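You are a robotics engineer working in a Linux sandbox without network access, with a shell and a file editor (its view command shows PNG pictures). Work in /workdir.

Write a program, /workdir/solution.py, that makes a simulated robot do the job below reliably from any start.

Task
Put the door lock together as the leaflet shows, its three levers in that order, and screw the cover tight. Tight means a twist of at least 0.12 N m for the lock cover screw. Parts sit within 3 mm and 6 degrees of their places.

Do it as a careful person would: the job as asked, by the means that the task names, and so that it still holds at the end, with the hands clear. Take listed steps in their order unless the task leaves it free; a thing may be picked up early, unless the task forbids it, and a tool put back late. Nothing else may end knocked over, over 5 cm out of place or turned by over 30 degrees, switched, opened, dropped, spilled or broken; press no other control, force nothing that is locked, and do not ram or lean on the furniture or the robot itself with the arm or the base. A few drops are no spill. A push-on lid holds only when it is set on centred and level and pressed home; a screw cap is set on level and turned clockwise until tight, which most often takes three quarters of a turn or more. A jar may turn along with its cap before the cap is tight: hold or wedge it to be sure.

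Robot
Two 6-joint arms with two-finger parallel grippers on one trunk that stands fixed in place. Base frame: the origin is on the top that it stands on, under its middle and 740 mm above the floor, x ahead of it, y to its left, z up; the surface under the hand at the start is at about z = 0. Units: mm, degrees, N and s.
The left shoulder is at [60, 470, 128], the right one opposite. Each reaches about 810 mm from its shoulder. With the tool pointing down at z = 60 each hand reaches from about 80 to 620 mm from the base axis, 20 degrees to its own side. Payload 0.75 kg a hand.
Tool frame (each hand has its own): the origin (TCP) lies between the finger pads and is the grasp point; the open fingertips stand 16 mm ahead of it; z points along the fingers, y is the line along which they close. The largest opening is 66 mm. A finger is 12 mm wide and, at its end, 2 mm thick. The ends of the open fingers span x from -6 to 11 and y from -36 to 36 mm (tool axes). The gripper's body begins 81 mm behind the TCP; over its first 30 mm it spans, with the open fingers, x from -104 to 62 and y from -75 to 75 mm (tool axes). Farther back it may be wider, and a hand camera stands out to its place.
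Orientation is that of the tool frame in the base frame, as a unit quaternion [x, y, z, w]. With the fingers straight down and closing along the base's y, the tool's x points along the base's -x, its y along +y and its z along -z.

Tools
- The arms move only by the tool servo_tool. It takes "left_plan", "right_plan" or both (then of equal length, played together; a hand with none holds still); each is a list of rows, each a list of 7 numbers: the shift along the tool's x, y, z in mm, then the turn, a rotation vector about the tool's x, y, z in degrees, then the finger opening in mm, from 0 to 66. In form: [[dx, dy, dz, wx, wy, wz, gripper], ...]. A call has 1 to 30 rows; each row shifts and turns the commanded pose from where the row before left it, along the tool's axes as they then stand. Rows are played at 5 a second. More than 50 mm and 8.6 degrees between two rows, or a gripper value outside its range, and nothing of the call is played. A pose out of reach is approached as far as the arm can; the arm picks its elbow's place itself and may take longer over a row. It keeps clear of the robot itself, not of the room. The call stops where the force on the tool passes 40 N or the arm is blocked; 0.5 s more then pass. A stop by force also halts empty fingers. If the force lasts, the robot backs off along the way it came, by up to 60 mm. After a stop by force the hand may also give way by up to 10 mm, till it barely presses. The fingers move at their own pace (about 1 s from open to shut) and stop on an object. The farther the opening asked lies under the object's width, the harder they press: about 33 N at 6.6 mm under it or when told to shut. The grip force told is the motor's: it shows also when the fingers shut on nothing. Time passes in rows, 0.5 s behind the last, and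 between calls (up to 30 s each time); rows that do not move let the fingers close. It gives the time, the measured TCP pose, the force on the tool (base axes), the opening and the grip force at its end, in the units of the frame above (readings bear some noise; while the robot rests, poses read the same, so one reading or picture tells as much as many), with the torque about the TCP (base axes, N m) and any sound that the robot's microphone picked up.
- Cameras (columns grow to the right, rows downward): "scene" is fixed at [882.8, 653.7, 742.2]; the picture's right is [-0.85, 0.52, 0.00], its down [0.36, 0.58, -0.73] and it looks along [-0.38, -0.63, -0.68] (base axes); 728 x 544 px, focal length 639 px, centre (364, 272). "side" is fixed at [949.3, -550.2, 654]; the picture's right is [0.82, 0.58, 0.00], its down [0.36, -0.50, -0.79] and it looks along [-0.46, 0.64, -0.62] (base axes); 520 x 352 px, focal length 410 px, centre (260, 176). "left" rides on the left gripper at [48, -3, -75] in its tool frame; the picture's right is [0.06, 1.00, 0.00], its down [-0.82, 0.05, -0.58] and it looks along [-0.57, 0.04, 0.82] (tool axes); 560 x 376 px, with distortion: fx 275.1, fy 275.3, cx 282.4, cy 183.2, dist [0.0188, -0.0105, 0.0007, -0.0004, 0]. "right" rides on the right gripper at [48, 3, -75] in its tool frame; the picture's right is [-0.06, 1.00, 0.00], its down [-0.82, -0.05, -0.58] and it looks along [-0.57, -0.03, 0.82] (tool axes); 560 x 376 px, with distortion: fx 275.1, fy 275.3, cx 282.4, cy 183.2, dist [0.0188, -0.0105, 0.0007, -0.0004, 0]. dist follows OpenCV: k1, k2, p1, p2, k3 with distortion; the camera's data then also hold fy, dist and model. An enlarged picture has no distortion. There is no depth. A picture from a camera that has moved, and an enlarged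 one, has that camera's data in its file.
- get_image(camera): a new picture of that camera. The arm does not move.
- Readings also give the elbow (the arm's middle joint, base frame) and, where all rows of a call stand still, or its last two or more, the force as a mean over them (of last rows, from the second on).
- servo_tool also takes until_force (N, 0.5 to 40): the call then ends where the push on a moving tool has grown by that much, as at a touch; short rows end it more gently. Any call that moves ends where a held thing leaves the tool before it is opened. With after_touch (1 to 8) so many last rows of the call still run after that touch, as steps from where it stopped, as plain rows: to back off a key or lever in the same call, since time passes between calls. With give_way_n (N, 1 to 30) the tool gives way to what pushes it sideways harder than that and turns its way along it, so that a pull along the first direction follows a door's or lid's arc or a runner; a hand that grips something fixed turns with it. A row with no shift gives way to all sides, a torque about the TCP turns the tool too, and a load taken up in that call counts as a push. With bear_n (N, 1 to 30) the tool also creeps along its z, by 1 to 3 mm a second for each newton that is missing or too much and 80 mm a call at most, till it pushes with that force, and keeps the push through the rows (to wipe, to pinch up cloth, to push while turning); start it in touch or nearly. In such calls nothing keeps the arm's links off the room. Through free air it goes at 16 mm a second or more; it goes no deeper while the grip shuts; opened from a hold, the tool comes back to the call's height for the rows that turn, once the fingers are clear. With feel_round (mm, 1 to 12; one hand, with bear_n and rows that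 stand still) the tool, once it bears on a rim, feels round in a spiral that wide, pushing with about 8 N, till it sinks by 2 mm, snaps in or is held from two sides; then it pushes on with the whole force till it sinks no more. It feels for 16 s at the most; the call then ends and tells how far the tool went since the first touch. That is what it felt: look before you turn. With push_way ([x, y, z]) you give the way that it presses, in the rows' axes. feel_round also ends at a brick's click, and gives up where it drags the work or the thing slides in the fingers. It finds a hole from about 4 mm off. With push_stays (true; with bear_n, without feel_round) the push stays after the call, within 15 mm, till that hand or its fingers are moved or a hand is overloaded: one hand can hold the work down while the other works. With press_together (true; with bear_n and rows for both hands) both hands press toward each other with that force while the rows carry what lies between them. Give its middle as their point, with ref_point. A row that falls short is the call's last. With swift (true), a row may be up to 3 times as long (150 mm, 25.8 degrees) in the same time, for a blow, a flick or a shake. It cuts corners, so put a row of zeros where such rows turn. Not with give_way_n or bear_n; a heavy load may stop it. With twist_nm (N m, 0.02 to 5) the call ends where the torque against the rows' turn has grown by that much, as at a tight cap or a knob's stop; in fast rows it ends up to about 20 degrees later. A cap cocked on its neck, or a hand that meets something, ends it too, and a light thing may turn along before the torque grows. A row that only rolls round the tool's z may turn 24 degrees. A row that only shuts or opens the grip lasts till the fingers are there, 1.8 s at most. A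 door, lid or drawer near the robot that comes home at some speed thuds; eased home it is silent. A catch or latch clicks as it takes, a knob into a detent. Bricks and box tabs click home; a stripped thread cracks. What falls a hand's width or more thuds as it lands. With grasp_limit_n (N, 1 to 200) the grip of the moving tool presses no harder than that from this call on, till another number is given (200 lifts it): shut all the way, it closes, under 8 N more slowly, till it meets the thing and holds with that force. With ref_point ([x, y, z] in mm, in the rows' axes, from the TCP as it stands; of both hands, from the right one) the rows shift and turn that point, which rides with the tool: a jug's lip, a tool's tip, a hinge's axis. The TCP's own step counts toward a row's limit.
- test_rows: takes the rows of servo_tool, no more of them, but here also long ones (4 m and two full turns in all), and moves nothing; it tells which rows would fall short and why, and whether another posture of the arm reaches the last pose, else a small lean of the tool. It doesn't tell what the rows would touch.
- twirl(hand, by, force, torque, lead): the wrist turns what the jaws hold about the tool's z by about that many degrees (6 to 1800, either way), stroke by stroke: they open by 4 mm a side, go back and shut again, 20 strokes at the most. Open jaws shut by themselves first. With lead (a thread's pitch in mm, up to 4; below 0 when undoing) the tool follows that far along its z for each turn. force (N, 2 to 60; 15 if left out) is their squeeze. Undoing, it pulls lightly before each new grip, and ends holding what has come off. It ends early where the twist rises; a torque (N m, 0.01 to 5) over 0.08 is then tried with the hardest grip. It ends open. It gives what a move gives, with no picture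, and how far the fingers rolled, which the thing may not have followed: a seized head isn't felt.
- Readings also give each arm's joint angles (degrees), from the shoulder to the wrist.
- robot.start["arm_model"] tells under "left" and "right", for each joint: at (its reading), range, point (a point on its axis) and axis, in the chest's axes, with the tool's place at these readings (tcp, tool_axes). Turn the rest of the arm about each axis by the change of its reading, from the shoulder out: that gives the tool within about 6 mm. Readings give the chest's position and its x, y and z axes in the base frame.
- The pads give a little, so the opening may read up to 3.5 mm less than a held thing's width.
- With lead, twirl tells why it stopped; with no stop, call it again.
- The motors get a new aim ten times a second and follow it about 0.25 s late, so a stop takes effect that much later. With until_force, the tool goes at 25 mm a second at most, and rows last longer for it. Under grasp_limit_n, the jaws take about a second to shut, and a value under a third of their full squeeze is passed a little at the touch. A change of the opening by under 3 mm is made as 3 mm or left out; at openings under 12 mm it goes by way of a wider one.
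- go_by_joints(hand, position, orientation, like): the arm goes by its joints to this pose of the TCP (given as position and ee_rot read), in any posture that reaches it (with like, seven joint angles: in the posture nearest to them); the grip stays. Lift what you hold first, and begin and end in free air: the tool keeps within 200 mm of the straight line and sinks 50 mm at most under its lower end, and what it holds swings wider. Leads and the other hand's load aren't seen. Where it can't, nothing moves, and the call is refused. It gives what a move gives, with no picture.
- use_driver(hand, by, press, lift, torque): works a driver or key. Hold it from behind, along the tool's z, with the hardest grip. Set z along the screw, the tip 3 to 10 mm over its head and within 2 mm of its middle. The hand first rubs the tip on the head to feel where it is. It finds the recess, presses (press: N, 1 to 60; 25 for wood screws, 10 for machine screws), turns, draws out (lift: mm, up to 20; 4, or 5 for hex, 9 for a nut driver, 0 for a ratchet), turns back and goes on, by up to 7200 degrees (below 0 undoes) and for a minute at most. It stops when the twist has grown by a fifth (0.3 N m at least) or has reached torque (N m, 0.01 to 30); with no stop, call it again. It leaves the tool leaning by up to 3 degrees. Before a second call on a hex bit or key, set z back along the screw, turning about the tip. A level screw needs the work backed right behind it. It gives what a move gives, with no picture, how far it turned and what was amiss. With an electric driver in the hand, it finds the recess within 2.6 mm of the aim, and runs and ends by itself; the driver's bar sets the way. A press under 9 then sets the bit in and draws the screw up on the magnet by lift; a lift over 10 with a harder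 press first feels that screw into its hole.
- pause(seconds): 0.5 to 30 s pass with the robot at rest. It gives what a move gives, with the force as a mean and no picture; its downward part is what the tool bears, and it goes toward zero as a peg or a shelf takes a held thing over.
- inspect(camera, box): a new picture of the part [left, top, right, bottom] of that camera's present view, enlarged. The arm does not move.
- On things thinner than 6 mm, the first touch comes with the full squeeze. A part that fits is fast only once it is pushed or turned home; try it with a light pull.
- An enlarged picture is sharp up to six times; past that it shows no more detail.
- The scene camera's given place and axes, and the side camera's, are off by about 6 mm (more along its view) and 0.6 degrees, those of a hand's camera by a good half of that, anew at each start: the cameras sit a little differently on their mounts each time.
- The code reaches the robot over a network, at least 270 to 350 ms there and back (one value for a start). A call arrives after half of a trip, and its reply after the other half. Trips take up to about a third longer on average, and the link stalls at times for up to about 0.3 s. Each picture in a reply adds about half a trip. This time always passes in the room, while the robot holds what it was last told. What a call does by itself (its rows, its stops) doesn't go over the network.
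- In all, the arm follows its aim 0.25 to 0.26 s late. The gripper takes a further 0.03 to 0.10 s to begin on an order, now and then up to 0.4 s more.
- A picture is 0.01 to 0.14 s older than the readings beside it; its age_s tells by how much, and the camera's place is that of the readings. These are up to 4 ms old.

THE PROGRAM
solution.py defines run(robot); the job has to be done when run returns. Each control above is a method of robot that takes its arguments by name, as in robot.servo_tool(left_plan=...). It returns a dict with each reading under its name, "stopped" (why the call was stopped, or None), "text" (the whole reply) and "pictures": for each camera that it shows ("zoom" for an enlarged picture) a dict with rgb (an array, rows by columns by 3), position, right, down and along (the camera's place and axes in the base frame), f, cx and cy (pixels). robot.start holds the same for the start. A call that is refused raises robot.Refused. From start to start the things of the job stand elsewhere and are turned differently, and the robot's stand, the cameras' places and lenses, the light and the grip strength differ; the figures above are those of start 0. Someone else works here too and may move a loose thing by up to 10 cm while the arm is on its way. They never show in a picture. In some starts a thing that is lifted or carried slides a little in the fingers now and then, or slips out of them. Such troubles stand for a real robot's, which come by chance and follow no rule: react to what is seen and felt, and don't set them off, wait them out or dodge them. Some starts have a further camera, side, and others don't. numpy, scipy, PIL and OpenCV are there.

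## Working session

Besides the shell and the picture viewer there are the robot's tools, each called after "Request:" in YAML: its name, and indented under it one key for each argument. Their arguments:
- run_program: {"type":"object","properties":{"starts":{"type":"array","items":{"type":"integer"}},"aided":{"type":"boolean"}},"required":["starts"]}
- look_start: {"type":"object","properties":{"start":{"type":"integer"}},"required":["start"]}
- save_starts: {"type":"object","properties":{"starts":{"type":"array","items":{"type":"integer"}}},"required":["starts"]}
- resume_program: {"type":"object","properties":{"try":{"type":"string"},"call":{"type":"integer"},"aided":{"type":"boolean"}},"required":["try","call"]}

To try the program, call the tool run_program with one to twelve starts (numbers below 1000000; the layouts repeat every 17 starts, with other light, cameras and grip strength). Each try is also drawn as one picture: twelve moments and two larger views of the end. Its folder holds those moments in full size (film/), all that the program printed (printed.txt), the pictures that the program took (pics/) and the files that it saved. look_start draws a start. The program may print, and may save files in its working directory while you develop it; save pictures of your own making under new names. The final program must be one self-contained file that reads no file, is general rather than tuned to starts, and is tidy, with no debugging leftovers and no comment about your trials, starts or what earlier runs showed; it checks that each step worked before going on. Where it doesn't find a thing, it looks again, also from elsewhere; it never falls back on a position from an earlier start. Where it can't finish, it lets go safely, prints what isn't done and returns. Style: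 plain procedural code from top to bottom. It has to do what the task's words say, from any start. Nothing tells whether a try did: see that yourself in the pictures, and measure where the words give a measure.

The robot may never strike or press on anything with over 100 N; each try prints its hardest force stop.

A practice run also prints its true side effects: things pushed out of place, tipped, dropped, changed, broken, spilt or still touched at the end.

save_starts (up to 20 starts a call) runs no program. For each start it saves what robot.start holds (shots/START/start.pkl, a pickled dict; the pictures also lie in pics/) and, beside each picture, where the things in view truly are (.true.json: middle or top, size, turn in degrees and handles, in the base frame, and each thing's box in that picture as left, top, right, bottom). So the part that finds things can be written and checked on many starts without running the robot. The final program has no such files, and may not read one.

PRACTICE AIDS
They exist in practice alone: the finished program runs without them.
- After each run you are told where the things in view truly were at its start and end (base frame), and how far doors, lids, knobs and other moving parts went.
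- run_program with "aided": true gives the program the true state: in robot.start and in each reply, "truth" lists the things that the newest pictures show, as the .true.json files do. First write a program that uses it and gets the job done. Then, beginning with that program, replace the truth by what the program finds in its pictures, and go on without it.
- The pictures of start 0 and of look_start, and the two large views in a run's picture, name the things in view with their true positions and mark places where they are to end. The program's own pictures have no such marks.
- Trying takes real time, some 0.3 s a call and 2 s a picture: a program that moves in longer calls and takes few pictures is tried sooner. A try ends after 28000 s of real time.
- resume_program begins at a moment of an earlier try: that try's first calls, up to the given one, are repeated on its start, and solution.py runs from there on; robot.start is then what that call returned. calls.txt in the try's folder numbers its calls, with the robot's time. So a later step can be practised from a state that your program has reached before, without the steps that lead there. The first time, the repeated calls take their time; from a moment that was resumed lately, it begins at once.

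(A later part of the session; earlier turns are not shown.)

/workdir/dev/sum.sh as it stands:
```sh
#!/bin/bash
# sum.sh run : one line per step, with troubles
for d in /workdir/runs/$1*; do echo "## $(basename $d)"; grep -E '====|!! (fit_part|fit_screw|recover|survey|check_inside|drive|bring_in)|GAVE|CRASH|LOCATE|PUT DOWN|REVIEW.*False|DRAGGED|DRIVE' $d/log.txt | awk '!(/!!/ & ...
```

```bash
cd /workdir && grep -H -E "!! (send)" runs/029*/log.txt | sed -e 's/runs.029_start//; s/.log.txt//; s/!! send the //; s/arm was stopped: stopped//' | cut -c1-170; for s in 8 11 13 15; do dev/sum.sh 029_start$s 52 | sed -e 's/[0-9]* =\([0-9]*\) [a-z ]*/=\1/g; s/!! bring_in the /!/g; s/!! fit_[a-z]* the /!/g' | cut -c1-1300; done
```

```text
10: 258.5 right  in row 3 (right hand): the held thing left the tool; the commanded pose is now the measured one
10: 258.5 right  in row 3 (right hand): the held thing left the tool; the commanded pose is now the measured one
10:1529.4 left  in row 15 (left hand): the held thing left the tool; the commanded pose is now the measured one
10:1529.4 left  in row 15 (left hand): the held thing left the tool; the commanded pose is now the measured one
11: 384.9 right  in row 22 (right hand): the arm was blocked; the commanded pose is now the measured one
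11: 384.9 right  in row 22 (right hand): the arm was blocked; the commanded pose is now the measured one
12: 718.5 left  in row 11 (left hand): the held thing left the tool; the commanded pose is now the measured one
12: 718.5 left  in row 11 (left hand): the held thing left the tool; the commanded pose is now the measured one
14:1314.4 left  in row 15 (left hand): the held thing left the tool; the commanded pose is now the measured one
14:1314.4 left  in row 15 (left hand): the held thing left the tool; the commanded pose is now the measured one
14:1329.5 left  in row 14 (left hand): the force on the tool passed its limit at 45 N (the readings are from after the stop); the commanded pose is now the measured one
14:1329.5 left  in row 14 (left hand): the force on the tool passed its limit at 45 N (the readings are from after the stop); the commanded pose is now the measured one
15: 884.6 left  in row 3 (left hand): the force on the tool passed its limit at 40 N (the readings are from after the stop); the commanded pose is now the measured one
15: 884.6 left  in row 3 (left hand): the force on the tool passed its limit at 40 N (the readings are from after the stop); the commanded pose is now the measured one
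15:1614.0 left  in row 4 (left hand): the arm was blocked (hand on something outside); the commanded pose is now the measured one
15:1614.0 left  in row 4 (left hand): the arm was blocked (hand on something outside); the commanded pose is now the measured one
15:1666.1 left  in row 3 (left hand): the arm was blocked (hand on something outside); the commanded pose is now the measured one
15:1666.1 left  in row 3 (left hand): the arm was blocked (hand on something outside); the commanded pose is now the measured one
15:1719.4 left  in row 4 (left hand): the force on the tool passed its limit at 41 N (the readings are from after the stop); the commanded pose is now the measured one
15:1719.4 left  in row 4 (left hand): the force on the tool passed its limit at 41 N (the readings are from after the stop); the commanded pose is now the measured one
15:1770.0 left  in row 4 (left hand): the force on the tool passed its limit at 41 N (the readings are from after the stop); the commanded pose is now the measured one
15:1770.0 left  in row 4 (left hand): the force on the tool passed its limit at 41 N (the readings are from after the stop); the commanded pose is now the measured one
15:1814.9 left  in row 4 (left hand): the force on the tool passed its limit at 40 N (the readings are from after the stop); the commanded pose is now the measured one
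15:1814.9 left  in row 4 (left hand): the force on the tool passed its limit at 40 N (the readings are from after the stop); the commanded pose is now the measured one
15:1857.2 left  in row 4 (left hand): the force on the tool passed its limit at 42 N (the readings are from after the stop); the commanded pose is now the measured one
15:1857.2 left  in row 4 (left hand): the force on the tool passed its limit at 42 N (the readings are from after the stop); the commanded pose is now the measured one
15:1900.5 left  in row 4 (left hand): the force on the tool passed its limit at 41 N (the readings are from after the stop); the commanded pose is now the measured one
15:1900.5 left  in row 4 (left hand): the force on the tool passed its limit at 41 N (the readings are from after the stop); the commanded pose is now the measured one
15:1970.3 left  in row 2 (left hand): the force on the tool passed its limit at 40 N (the readings are from after the stop); the commanded pose is now the measured one
15:1970.3 left  in row 2 (left hand): the force on the tool passed its limit at 40 N (the readings are from after the stop); the commanded pose is now the measured one
15:2021.2 left  in row 4 (left hand): the force on the tool passed its limit at 42 N (the readings are from after the stop); the commanded pose is now the measured one
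15:2021.2 left  in row 4 (left hand): the force on the tool passed its limit at 42 N (the readings are from after the stop); the commanded pose is now the measured one
16: 427.1 right  in row 6 (right hand): the held thing left the tool; the commanded pose is now the measured one
16: 427.1 right  in row 6 (right hand): the held thing left the tool; the commanded pose is now the measured one
16:1286.7 left  in row 14 (left hand): the held thing left the tool; the commanded pose is now the measured one
16:1286.7 left  in row 14 (left hand): the held thing left the tool; the commanded pose is now the measured one
5: 670.0 left  in row 6 (left hand): the held thing left the tool; the commanded pose is now the measured one
5: 670.0 left  in row 6 (left hand): the held thing left the tool; the commanded pose is now the measured one
7: 273.5 right  in row 5 (right hand): the held thing left the tool; the commanded pose is now the measured one
7: 273.5 right  in row 5 (right hand): the held thing left the tool; the commanded pose is now the measured one
7: 594.8 right  in row 12 (right hand): the held thing left the tool; the commanded pose is now the measured one
7: 594.8 right  in row 12 (right hand): the held thing left the tool; the commanded pose is now the measured one
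8: 178.6 right  in row 2 (right hand): the force on the tool passed its limit at 46 N (the readings are from after the stop); the commanded pose is now the measured one
8: 178.6 right  in row 2 (right hand): the force on the tool passed its limit at 46 N (the readings are from after the stop); the commanded pose is now the measured one
8: 223.5 right  in row 2 (right hand): the force on the tool passed its limit at 42 N (the readings are from after the stop); the commanded pose is now the measured one
8: 223.5 right  in row 2 (right hand): the force on the tool passed its limit at 42 N (the readings are from after the stop); the commanded pose is now the measured one
## 029_start8
=0|=1|147 DRAGGED [433.12 -10.8 8.26]|178 !right arm was stopped: stopped i|197 !latch lies otherwise than it see|223 !right arm was stopped: stopped i|264 !latch cannot be seated as it lie|267 PUT DOWN latch [ 405.23 -409.35 15.34 -105.66 17|278 LOCATE latch [ 404.17 -408.44 15.2 ]|=2|=3|=4|=5|=6|=7|=8|725 DRAGGED [410.58 158.75 7.59]|739 LOCATE copper lever [408.9 131.96 37.47]|979 !copper lever is nowhere to be se|996 LOCATE copper lever [408.9 131.96 37.47]|1237 !copper lever is nowhere to be s|1253 LOCATE copper lever [408.9 131.96 37.47]|1491 !copper lever is nowhere to be s|1508 LOCATE copper lever [408.9 131.96 37.47]|1755 !copper lever is nowhere to be s|1772 LOCATE copper lever [408.9 131.96 37.47]|2034 !copper lever is nowhere to be s|2053 LOCATE copper lever [408.9 131.96 37.47]|2306 !copper lever is nowhere to be s|2323 LOCATE copper lever [408.9 131.96 37.47]|2562 !copper lever is nowhere to be s|2579 LOCATE copper lever [408.9 131.96 37.47]|2818 !copper lever is nowhere to be s|2830 LOCATE copper lever [408.9 131.96 37.47]|3069 !copper lever is nowhere to be s|3082 LOCATE copper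 lever [408.9 131.96 37.47]|3326 !copper lever is nowhere to be s|3338 LOCATE copper lever [408.9 131.96 37.47]|3578 !copper lever is nowhere to be s|3594 LOCATE copper lever [408.9 131.96 3
## 029_start11
=0|=1|192 DRAGGED [409.05 -15.56 5.54]|=2|=3|331 PUT DOWN spring [ 410. -380. 5.5 -120. 180. ]|344 LOCATE spring [ 410.81 -381.25 4.73]|384 !right arm was stopped: stopped i|386 PUT DOWN spring [ 410. -380. 5.5 -30. 90. ]|403 LOCATE spring [ 410.35 -381.89 6.09]|=4|=5|=6|=7|=8|754 DRAGGED [391. 74.4 93.08]|=9|832 LOCATE first screw None|=10|1068 !second screw is not where it wa|1068 LOCATE second screw [427.9 327.24 11.07]|1322 !second screw is nowhere to be s|1322 LOCATE second screw [427.9 327.24 11.07]|1588 !second screw is nowhere to be s|1588 LOCATE second screw [427.9 327.24 11.07]|1868 !second screw is nowhere to be s|1868 LOCATE second screw [427.9 327.24 11.07]|2130 !second screw is nowhere to be s|2130 LOCATE second screw [427.9 327.24 11.07]|2393 !second screw is nowhere to be s|2393 LOCATE second screw [427.9 327.24 11.07]|2658 !second screw is nowhere to be s|2658 LOCATE second screw [427.9 327.24 11.07]|2914 !second screw is nowhere to be s|2914 LOCATE second screw [427.9 327.24 11.07]|3178 !second screw is nowhere to be s|3178 LOCATE second screw [427.9 327.24 11.07]|3432 !second screw is nowhere to be s|3432 LOCATE second screw [427.9 327.24 11.07]|3689 !second screw is nowhere to be s|3689 LOCATE second screw [427.9 327.24 11.07]|3945 !second screw is nowhere to 
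## 029_start13
=0|=1|157 DRAGGED [402.17 -22.56 -97.86]|=2|233 PUT DOWN follower [ 416.36 -393.67 12.21 -120. 1|250 LOCATE follower [ 416.77 -393.64 13.6 ]|284 !follower cannot be seated as it |287 PUT DOWN follower [ 406.2 -396.58 8.55 -30. 90. |299 LOCATE follower [ 408.83 -396.82 8.86]|336 !follower cannot be seated as it |339 PUT DOWN follower [ 404.63 -384.63 8.55 45. 90. |356 LOCATE follower [ 404.67 -384.47 9.33]|393 !follower cannot be seated as it |396 PUT DOWN follower [ 404.63 -384.63 8.55 45. 90. |405 LOCATE follower [ 404.63 -385.81 8.25]|446 PUT DOWN follower [ 412.25 -391.3 2.91 60. 20. ]|460 LOCATE follower [ 412.71 -391.34 3.45]|=3|=4|=5|=6|=7|=8|865 DRAGGED [399. 87.63 -95.58]|=9|=10|1133 !second screw offers the left ha|1133 LOCATE second screw [449.59 187.87 1.99]|1229 !fingers did not get hold of the|1239 !second screw offers the left ha|1239 LOCATE second screw [448.5 188.47 5.43]|1334 !fingers did not get hold of the|1344 !second screw offers the left ha|1344 LOCATE second screw [448.33 188.88 5.69]|1439 !fingers did not get hold of the|1449 !second screw offers the left ha|1449 LOCATE second screw [447.65 189.05 5.58]|1545 !fingers did not get hold of the|1555 !second screw offers the left ha|1555 LOCATE second screw [448.57 188.71 5.26]|1650 !fingers did not get hold of
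## 029_start15
=0|=1|162 LOCATE latch None|231 DRAGGED [426.01 -53.27 7.73]|254 !latch cannot be seated as it lie|257 PUT DOWN latch [ 415.06 -460.08 12.14 -89.45 179|268 LOCATE latch [ 414.08 -461.83 12.41]|=2|=3|402 PUT DOWN spring [ 420. -420. 5.55 -105. 0. ]|421 LOCATE spring [ 419.49 -420.82 5.69]|=4|=5|=6|613 !blued lever lies otherwise than |=7|=8|743 !case is not where it was|743 LOCATE case [424.68 -52.82 0.12]|772 !case is not where it was|772 LOCATE case [425.14 -53.38 0.04]|801 !case is not where it was|801 LOCATE case [424.61 -52.67 0.05]|829 !case is not where it was|829 LOCATE case [425.5 -52.99 0.09]|884 !left arm was stopped: stopped in|936 DRAGGED [429.15 62.87 83.65]|987 DRAGGED [392.27 77.27 87.99]|999 LOCATE follower [391.14 79.07 27.83]|1033 !fingers did not get hold of the|1065 !fingers did not get hold of the|1113 !fingers did not get hold of the|1150 !fingers did not get hold of the|1185 !fingers did not get hold of the|1234 !fingers did not get hold of the|1278 !fingers did not get hold of the|1314 !fingers did not get hold of the|=9|1614 !left arm was stopped: stopped |1666 !left arm was stopped: stopped |1719 !left arm was stopped: stopped |1770 !left arm was stopped: stopped |1814 !left arm was stopped: stopped |1857 !left arm was stopped: stopped |1900 !left arm wa
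```

```bash
cd /workdir && ls && wc -c src/*
```

```text
__pycache__
case_ba.pkl
dev
leaf.py
m1.png
m2.png
m3.png
mont.py
pics
plotlay.py
runs
shots
solution.py
src
src_028
start0
  2014 src/10_geometry.py
  4879 src/20_solids.py
 10458 src/30_models.py
  8616 src/40_fit.py
  6868 src/45_search.py
  6128 src/50_belief.py
  6302 src/60_arm.py
  7422 src/70_look.py
  6446 src/72_find.py
  5254 src/75_paths.py
  3615 src/78_locate.py
  8550 src/80_grips.py
  4904 src/82_pick.py
  4715 src/83_regrasp.py
  5641 src/84_seat.py
  6802 src/86_case.py
  4677 src/88_drive.py
  6423 src/90_run.py
109714 total
```

```bash
cd /workdir && cat src/90_run.py src/86_case.py
```

```text
# ---------------------------------------------------------------- the job


def hand_for(name):
    if name not in state:
        return "left" if name in ("cover", "driver", *SCREWS) else "right"
    return nearer_hand((2 * place(name) + place("case"))[:3, 3] / 3)


def bring_in(hand, name):
    """Pick a thing up and seat it; where no grip serves for both, put it down so that it lies better."""
    look_over(place(name)[:3, 3], hand=hand)
    look_at_furniture(hand, place(name)[:3, 3], 40)
    insist(hand, name, 0.45, adrift(name, 3, 4))
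    if judge(name):
        return
    spot, plans = free_spot(hand, name), [seat_costs(hand, name)]
    grip = best_grip(hand, name, GRIPS[name], plans[0])
    while grip["cost"] > len(plans) * TOLL + 1.5 and len(plans) < 4:
        plans.append(detour_costs(hand, name, spot, plans[-1]))
        grip = best_grip(hand, name, GRIPS[name], plans[-1])
    if grip["cost"] == np.inf or now["fumbles"].get(name, 0) % 3 == 2:
        rough = dict(best_grip(hand, name, rough_grips(name), 0), least=0.8)
        grip = rough if rough["cost"] < np.inf else grip
    if grip["cost"] == np.inf:
        miss(name, "offers the %s hand no grip" % hand)
    pick(hand, name, grip)
    cost, seating, drop = seat_plan(hand, name, seatings(name))
    detour, T = put_plan(hand, name, spot, plans[-2:][0]) if cost > TOLL else (np.inf, None)
    if detour < cost:
        put_down(hand, name, T)
    elif cost == np.inf:
        raise Trouble("the %s cannot be seated as it lies in the fingers" % name)
    else:
        insert(hand, name, seating, drop)
        review(hand, name)


def fit_part(name):
    locate("case")
    locate(name)
    if not seated(name):
        hand = hand_for(name)
        bring_case(hand, [other for other in PARTS[PARTS.index(name):] if hand_for(other) == hand])
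        if name != "cover" or over("case", place(name)[:3, 3]) or check_inside():
            bring_in(hand, name)
    return seated(name)


def check_inside():
    """Before the cover hides them, see that the parts which nothing holds down are still in their seats."""
    doubtful = [name for name in ("latch", "follower", "spring", LEVERS[-1]) if seated(name)]
    for distance, lean in ((230, 0), (170, 32)):
        if doubtful:
            hand = look_over(place("case")[:3, 3] + 30 * UP, distance, lean)
            insist(hand, "case", 0.42, adrift("case", 2, 2))
            doubtful = [name for name in doubtful if not (look_at(hand, name, 0.42, adrift(name, 1, 3)) and judge(name))]
    now["missed"].update({name: place(name)[:3, 3] for name in doubtful})
    return all(map(fit_part, PARTS[:7]))


def fit_screw(name):
    if not (fit_part("cover") and fit_part(name)):
        return False
    if standing(name) > 0.5:
        hand = hand_for("driver")
        bring_holes(hand, [name])
        run_down(hand, name)
    return seated(name) and standing(name) < 0.5


def stow_driver():
    """Have the driver stand in its block."""
    if "driver" in now["missed"]:
        now["missed"]["tool board"] = place("tool board")[:3, 3]
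        locate("tool board")
        block = (place("tool board") @ SEATS["driver"])[:3, 3]
        if find_in_seat("driver", look_over(block + 50 * UP), block):
            del now["missed"]["driver"]
    locate("driver")
    if not seated("driver"):
        bring_in(nearer_hand(place("driver")[:3, 3]), "driver")
    return seated("driver")


def tighten_screws():
    """Fetch the driver, give each screw its twist and put the driver back."""
    if not (all(map(fit_screw, SCREWS)) and stow_driver()):
        return False
    hand = hand_for("driver")
    bring_holes(hand, SCREWS)
    make_way_for(hand)
    grip = best_grip(hand, "driver", GRIPS["driver"], FROM_BEHIND)
    if grip["cost"] == np.inf:
        miss("driver", "offers the %s hand no grip" % hand)
    pick(hand, "driver", grip)
    for screw in SCREWS * 4:
        if screw not in now["tight"] and drive(hand, screw) >= TWIST:
            now["tight"].add(screw)
    recover()
    return len(now["tight"]) == len(SCREWS)


def recover():
    """Set down what a hand still holds and bring both hands clear."""
    for hand in HANDS:
        load = load_of(hand)
        if load and width_of(hand) < 0.5:
            now["missed"][load] = place(load)[:3, 3]
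            forget(load)
        elif load:
            glide(hand, shift(0, 0, max(75 - corners_of(load)[:, 2].min(), 0)) @ tip(hand), 8, free=False)
            set_aside(hand, load)
        if not load_of(hand) and room(gripper(width_of(hand)), tip(hand), surroundings()) < 15:
            let_go(hand, max(width_of(hand) + 6, opening[hand]))


def set_aside(hand, name):
    """Put the driver into its block, and anything else down on a free spot in any way that the hand can."""
    if name == "driver" and seat_plan(hand, name, SEATS[name][None])[0] < np.inf:
        now["witnesses"].discard(other_hand(hand))
        insert(hand, name, SEATS[name], 0)
        return review(hand, name)
    spot = free_spot(hand, name)
    T = put_plan(hand, name, spot, np.zeros(len(GRIPS[name][0])))[1]
    if T is None:
        T = spot @ on_bench(name, frame(place(name)[:3, :3]))
        T = shift(0, 0, max(2 - apply(T @ inv(state[name]), gripper(width_of(hand))["corners"])[:, 2].min(), 0)) @ T
    put_down(hand, name, T)


def withdraw():
    for hand in HANDS:
        park(hand)
    return True


def persist(step, *arguments, tries=14):
    """Repeat a step until it tells that its work is done. Gives None then, else the reason for its failure."""
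    reason = "it did not come right"
    for _ in range(tries):
        try:
            recover()
            if step(*arguments):
                return None
        except Exception as trouble:
            reason = trouble
    return reason


STEPS = [("finding the parts", survey), *[("fitting the " + name, fit_part, name) for name in PARTS[:8]],
         *[("fitting the " + name, fit_screw, name) for name in SCREWS],
         ("tightening the screws", tighten_screws), ("putting the driver back", stow_driver)]


def run(robot):
    wake(robot)
    for k, (_, step, *arguments) in enumerate(STEPS):
        reason = persist(step, *arguments)
        if reason:
            print("Not done: %s (%s)." % ("; ".join(title for title, *_ in STEPS[k:]), reason))
            break
    if persist(withdraw, tries=4):
        print("Not done: bringing the hands clear.")
# ---------------------------------------------------------------- bringing the case within a hand's reach


def span_costs(hand, cells, tips, costs):
    """For each (x, y, yaw) of the case, the least cost of having the hand at any of these poses in the case's frame."""
    wrists = (tips @ inv(TIP) @ shift(0, 0, -WRIST))[:, :3, 3]
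    order = np.argsort(costs)
    order = order[np.unique((wrists[order] / 18).round(), axis=0, return_index=True)[1]]
    toward = (complex(*shoulder[hand][:2, 3]) - cells[:, 0] - 1j * cells[:, 1]) * np.exp(-1j * np.radians(cells[:, 2]))
    spans = distance.cdist(np.column_stack([toward.real, toward.imag, np.full(len(cells), shoulder[hand][2, 3])]), wrists[order])
    return (costs[order] + np.interp(spans, (550, 570, 583, 592, 598, 700), (0, 0.3, 1, 2.2, 8, 60))).min(1)


def work_costs(hand, names, cells):
    """For each (x, y, yaw) of the case, the cost of fitting these parts with this hand."""
    total = np.zeros(len(cells))
    for name in names:
        k, tips, costs = seatable(name)
        poses, _, extra = GRIPS[name]
        picks = np.minimum(effort(hand, place(name) @ poses), 3) if name in state else 0 * extra
        total += span_costs(hand, cells, tips, costs + extra[k] + picks[k] + slant(tips))
        if name in SCREWS:
            total += 2 * span_costs(hand, cells, (SEATS[name] @ shift(0, 0, 14) @ GRIPS["driver"][0])[:1], np.zeros(1))
    return total


def bench_room(cells):
    """For each (x, y, yaw) of the case, its gap to the other things on the bench, and how far it crowds them."""
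    ends = np.array([95 + 70j, -95 + 70j, -95 - 70j, 95 - 70j])
    outline = np.linspace(ends, np.roll(ends, 1), 14, endpoint=False).ravel()
    points = cells[:, :1] + 1j * cells[:, 1:2] + outline * np.exp(1j * np.radians(cells[:, 2:]))
    others = {name for name in things() if not set(chain(name)) & {"case", *HANDS}}
    boards, leaflet, loose = (gaps_on_bench(points, others & set(group)).min(1) for group in (FURNITURE[1:3], ["leaflet"], SEATS))
    return np.min([boards, leaflet, loose], axis=0), np.max([16 - boards, 24 - leaflet, 30 - loose, 0 * loose], axis=0)


def case_route(hand, names):
    """Poses that take the case, clear of the other things, to where the hand can fit these parts best."""
    T = place("case")
    steps = np.arange(-18, 19)
    grid = np.stack(np.meshgrid(T[0, 3] + 10 * steps, T[1, 3] + 12 * steps, heading(T[:3, 0]) + 6 * steps, indexing="ij"), -1)
    here = (18, 18, 18)
    gaps, crowding = (table.reshape(grid.shape[:3]) for table in bench_room(grid.reshape(-1, 3)))
    allowed = (gaps >= min(4, gaps[here])) & (grid[..., 0] <= max(T[0, 3], 520))
    toll = np.where(allowed, crowding ** 2 / 1200, np.inf)
    moves = np.stack(np.meshgrid(*[(-1, 0, 1)] * 3, indexing="ij"), -1)
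    fares = norm(moves * (0.04, 0.05, 0.12), axis=-1)
    costs = np.full(gaps.shape, np.inf)
    costs[here] = 0
    for _ in range(36):
        costs = np.minimum(costs, ndimage.grey_erosion(costs, structure=-fares, mode="nearest") + toll)
    reached = np.isfinite(costs)
    totals = costs + 1.3 * (costs > 0)
    totals[reached] += work_costs(hand, names, grid[reached]) + (crowding[reached] - crowding[here]).clip(0) ** 2 / 120
    route = [np.unravel_index(totals.argmin(), totals.shape)]
    while route[-1] != here:
        nearby = [tuple(cell) for cell in (route[-1] + moves.reshape(-1, 3)).clip(0, 36)]
        route.append(min((costs[cell] + fare, cell) for cell, fare in zip(nearby, fares.flat) if cell != route[-1])[1])
    return [shift(*grid[cell][:2], 0) @ rz(grid[cell][2]) for cell in route[-2::-1]]


def slide_case(step, pivot):
    """Take it that the case went along with this step of a point on it."""
    state["case"] = shift(*pivot[:2] + step[:2], 0) @ rz(step[5]) @ shift(*-pivot[:2], 0) @ state["case"]
    slip = np.r_[np.radians(np.cross(UP, state["case"][:3, 3] - pivot)), UP] * (2 + 0.3 * abs(step[5]) + 0.1 * norm(step[:3]))
    loosen("case", np.outer(slip, slip) + np.diag([2.0, 2.0, 0, 0, 0, 0]))


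def case_grip(hand, handle, route):
    """The best grip for leading the case along the route."""
    T = place("case")
    grips = inv(T) @ place(handle) @ GRIPS[handle][0]
    step = gap(T, route[min(5, len(route) - 1)])
    spin, arms = 65 * np.radians(step[5]), grips[:, :3, 3] @ T[:3, :3].T
    twist = np.abs(65 * spin - np.cross(arms, step[:3])[:, 2]) / np.hypot(norm(step[:2]), spin)
    efforts = np.array([effort(hand, pose @ grips) for pose in route[:14]])
    return best_grip(hand, handle, GRIPS[handle], 2 * efforts.clip(0, 6).mean(0) + efforts[:4].max(0) / 4 + twist / 20)


def drag_case(hand, handle, grip, route):
    """Lead the case along as much of the route as one grip allows."""
    reach_for(hand, handle, grip)
    grasp(hand, handle, grip)
    hold, unloaded, stuck = inv(place("case")) @ place(handle) @ grip["pose"], bias[hand], 0
    try:
        while route and stuck < 4:
            T, start = place("case"), tip(hand)
            left = np.array([norm(gap(T, pose) * (1, 1, 0, 0, 0, 1.5)) for pose in route])
            route = route[left.argmin():]
            stuck = 0 if left.argmin() else stuck + 1
            if len(route) == 1 and left.min() < 6:
                break
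            ahead = route[min(2, len(route) - 1)]
            goal = ahead @ inv(T) @ start
            goal = frame((rz(gap(start, goal)[5] + heading(start[:2, 1]) - heading((T @ hold)[:2, 1])) @ T @ hold)[:3, :3],
                         np.r_[goal[:2, 3], (T @ hold)[2, 3]])
            if effort(hand, goal) == np.inf or room(gripper(width_of(hand)), goal, surroundings(*PARTS, "case")) < 3:
                break
            doubt[hand] = 3 * SCATTER ** 2
            glide(hand, goal, 8)
            slide_case(gap(start, tip(hand)), start[:3, 3])
            if not any(look_at(camera, "case", 0.45) for camera in fixed_cameras() + [hand]):
                break
    finally:
        bias[hand] = unloaded
        let_go(hand, grip["opening"])
        loosen("case", (1.5, 1.5, 0, 0, 0, 1.5))
    insist(hand, "case", 0.42, adrift("case", 3, 3))


def bring_case(hand, names):
    """Move the case, by a wall or by the cover's boss, until the hand can fit these things with ease."""
    handle = "cover" if seated("cover") else "case"
    for _ in range(6):
        route = case_route(hand, names)
        if not route:
            return
        grips = {mover: case_grip(mover, handle, route) for mover in HANDS}
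        mover = min(HANDS, key=lambda mover: grips[mover]["cost"] + 2 * (mover != hand))
        if grips[mover]["cost"] == np.inf:
            return
        make_way_for(mover)
        drag_case(mover, handle, grips[mover], route)
        for camera in fixed_cameras():
            look_at_furniture(camera, place("case")[:3, 3], 140)
```

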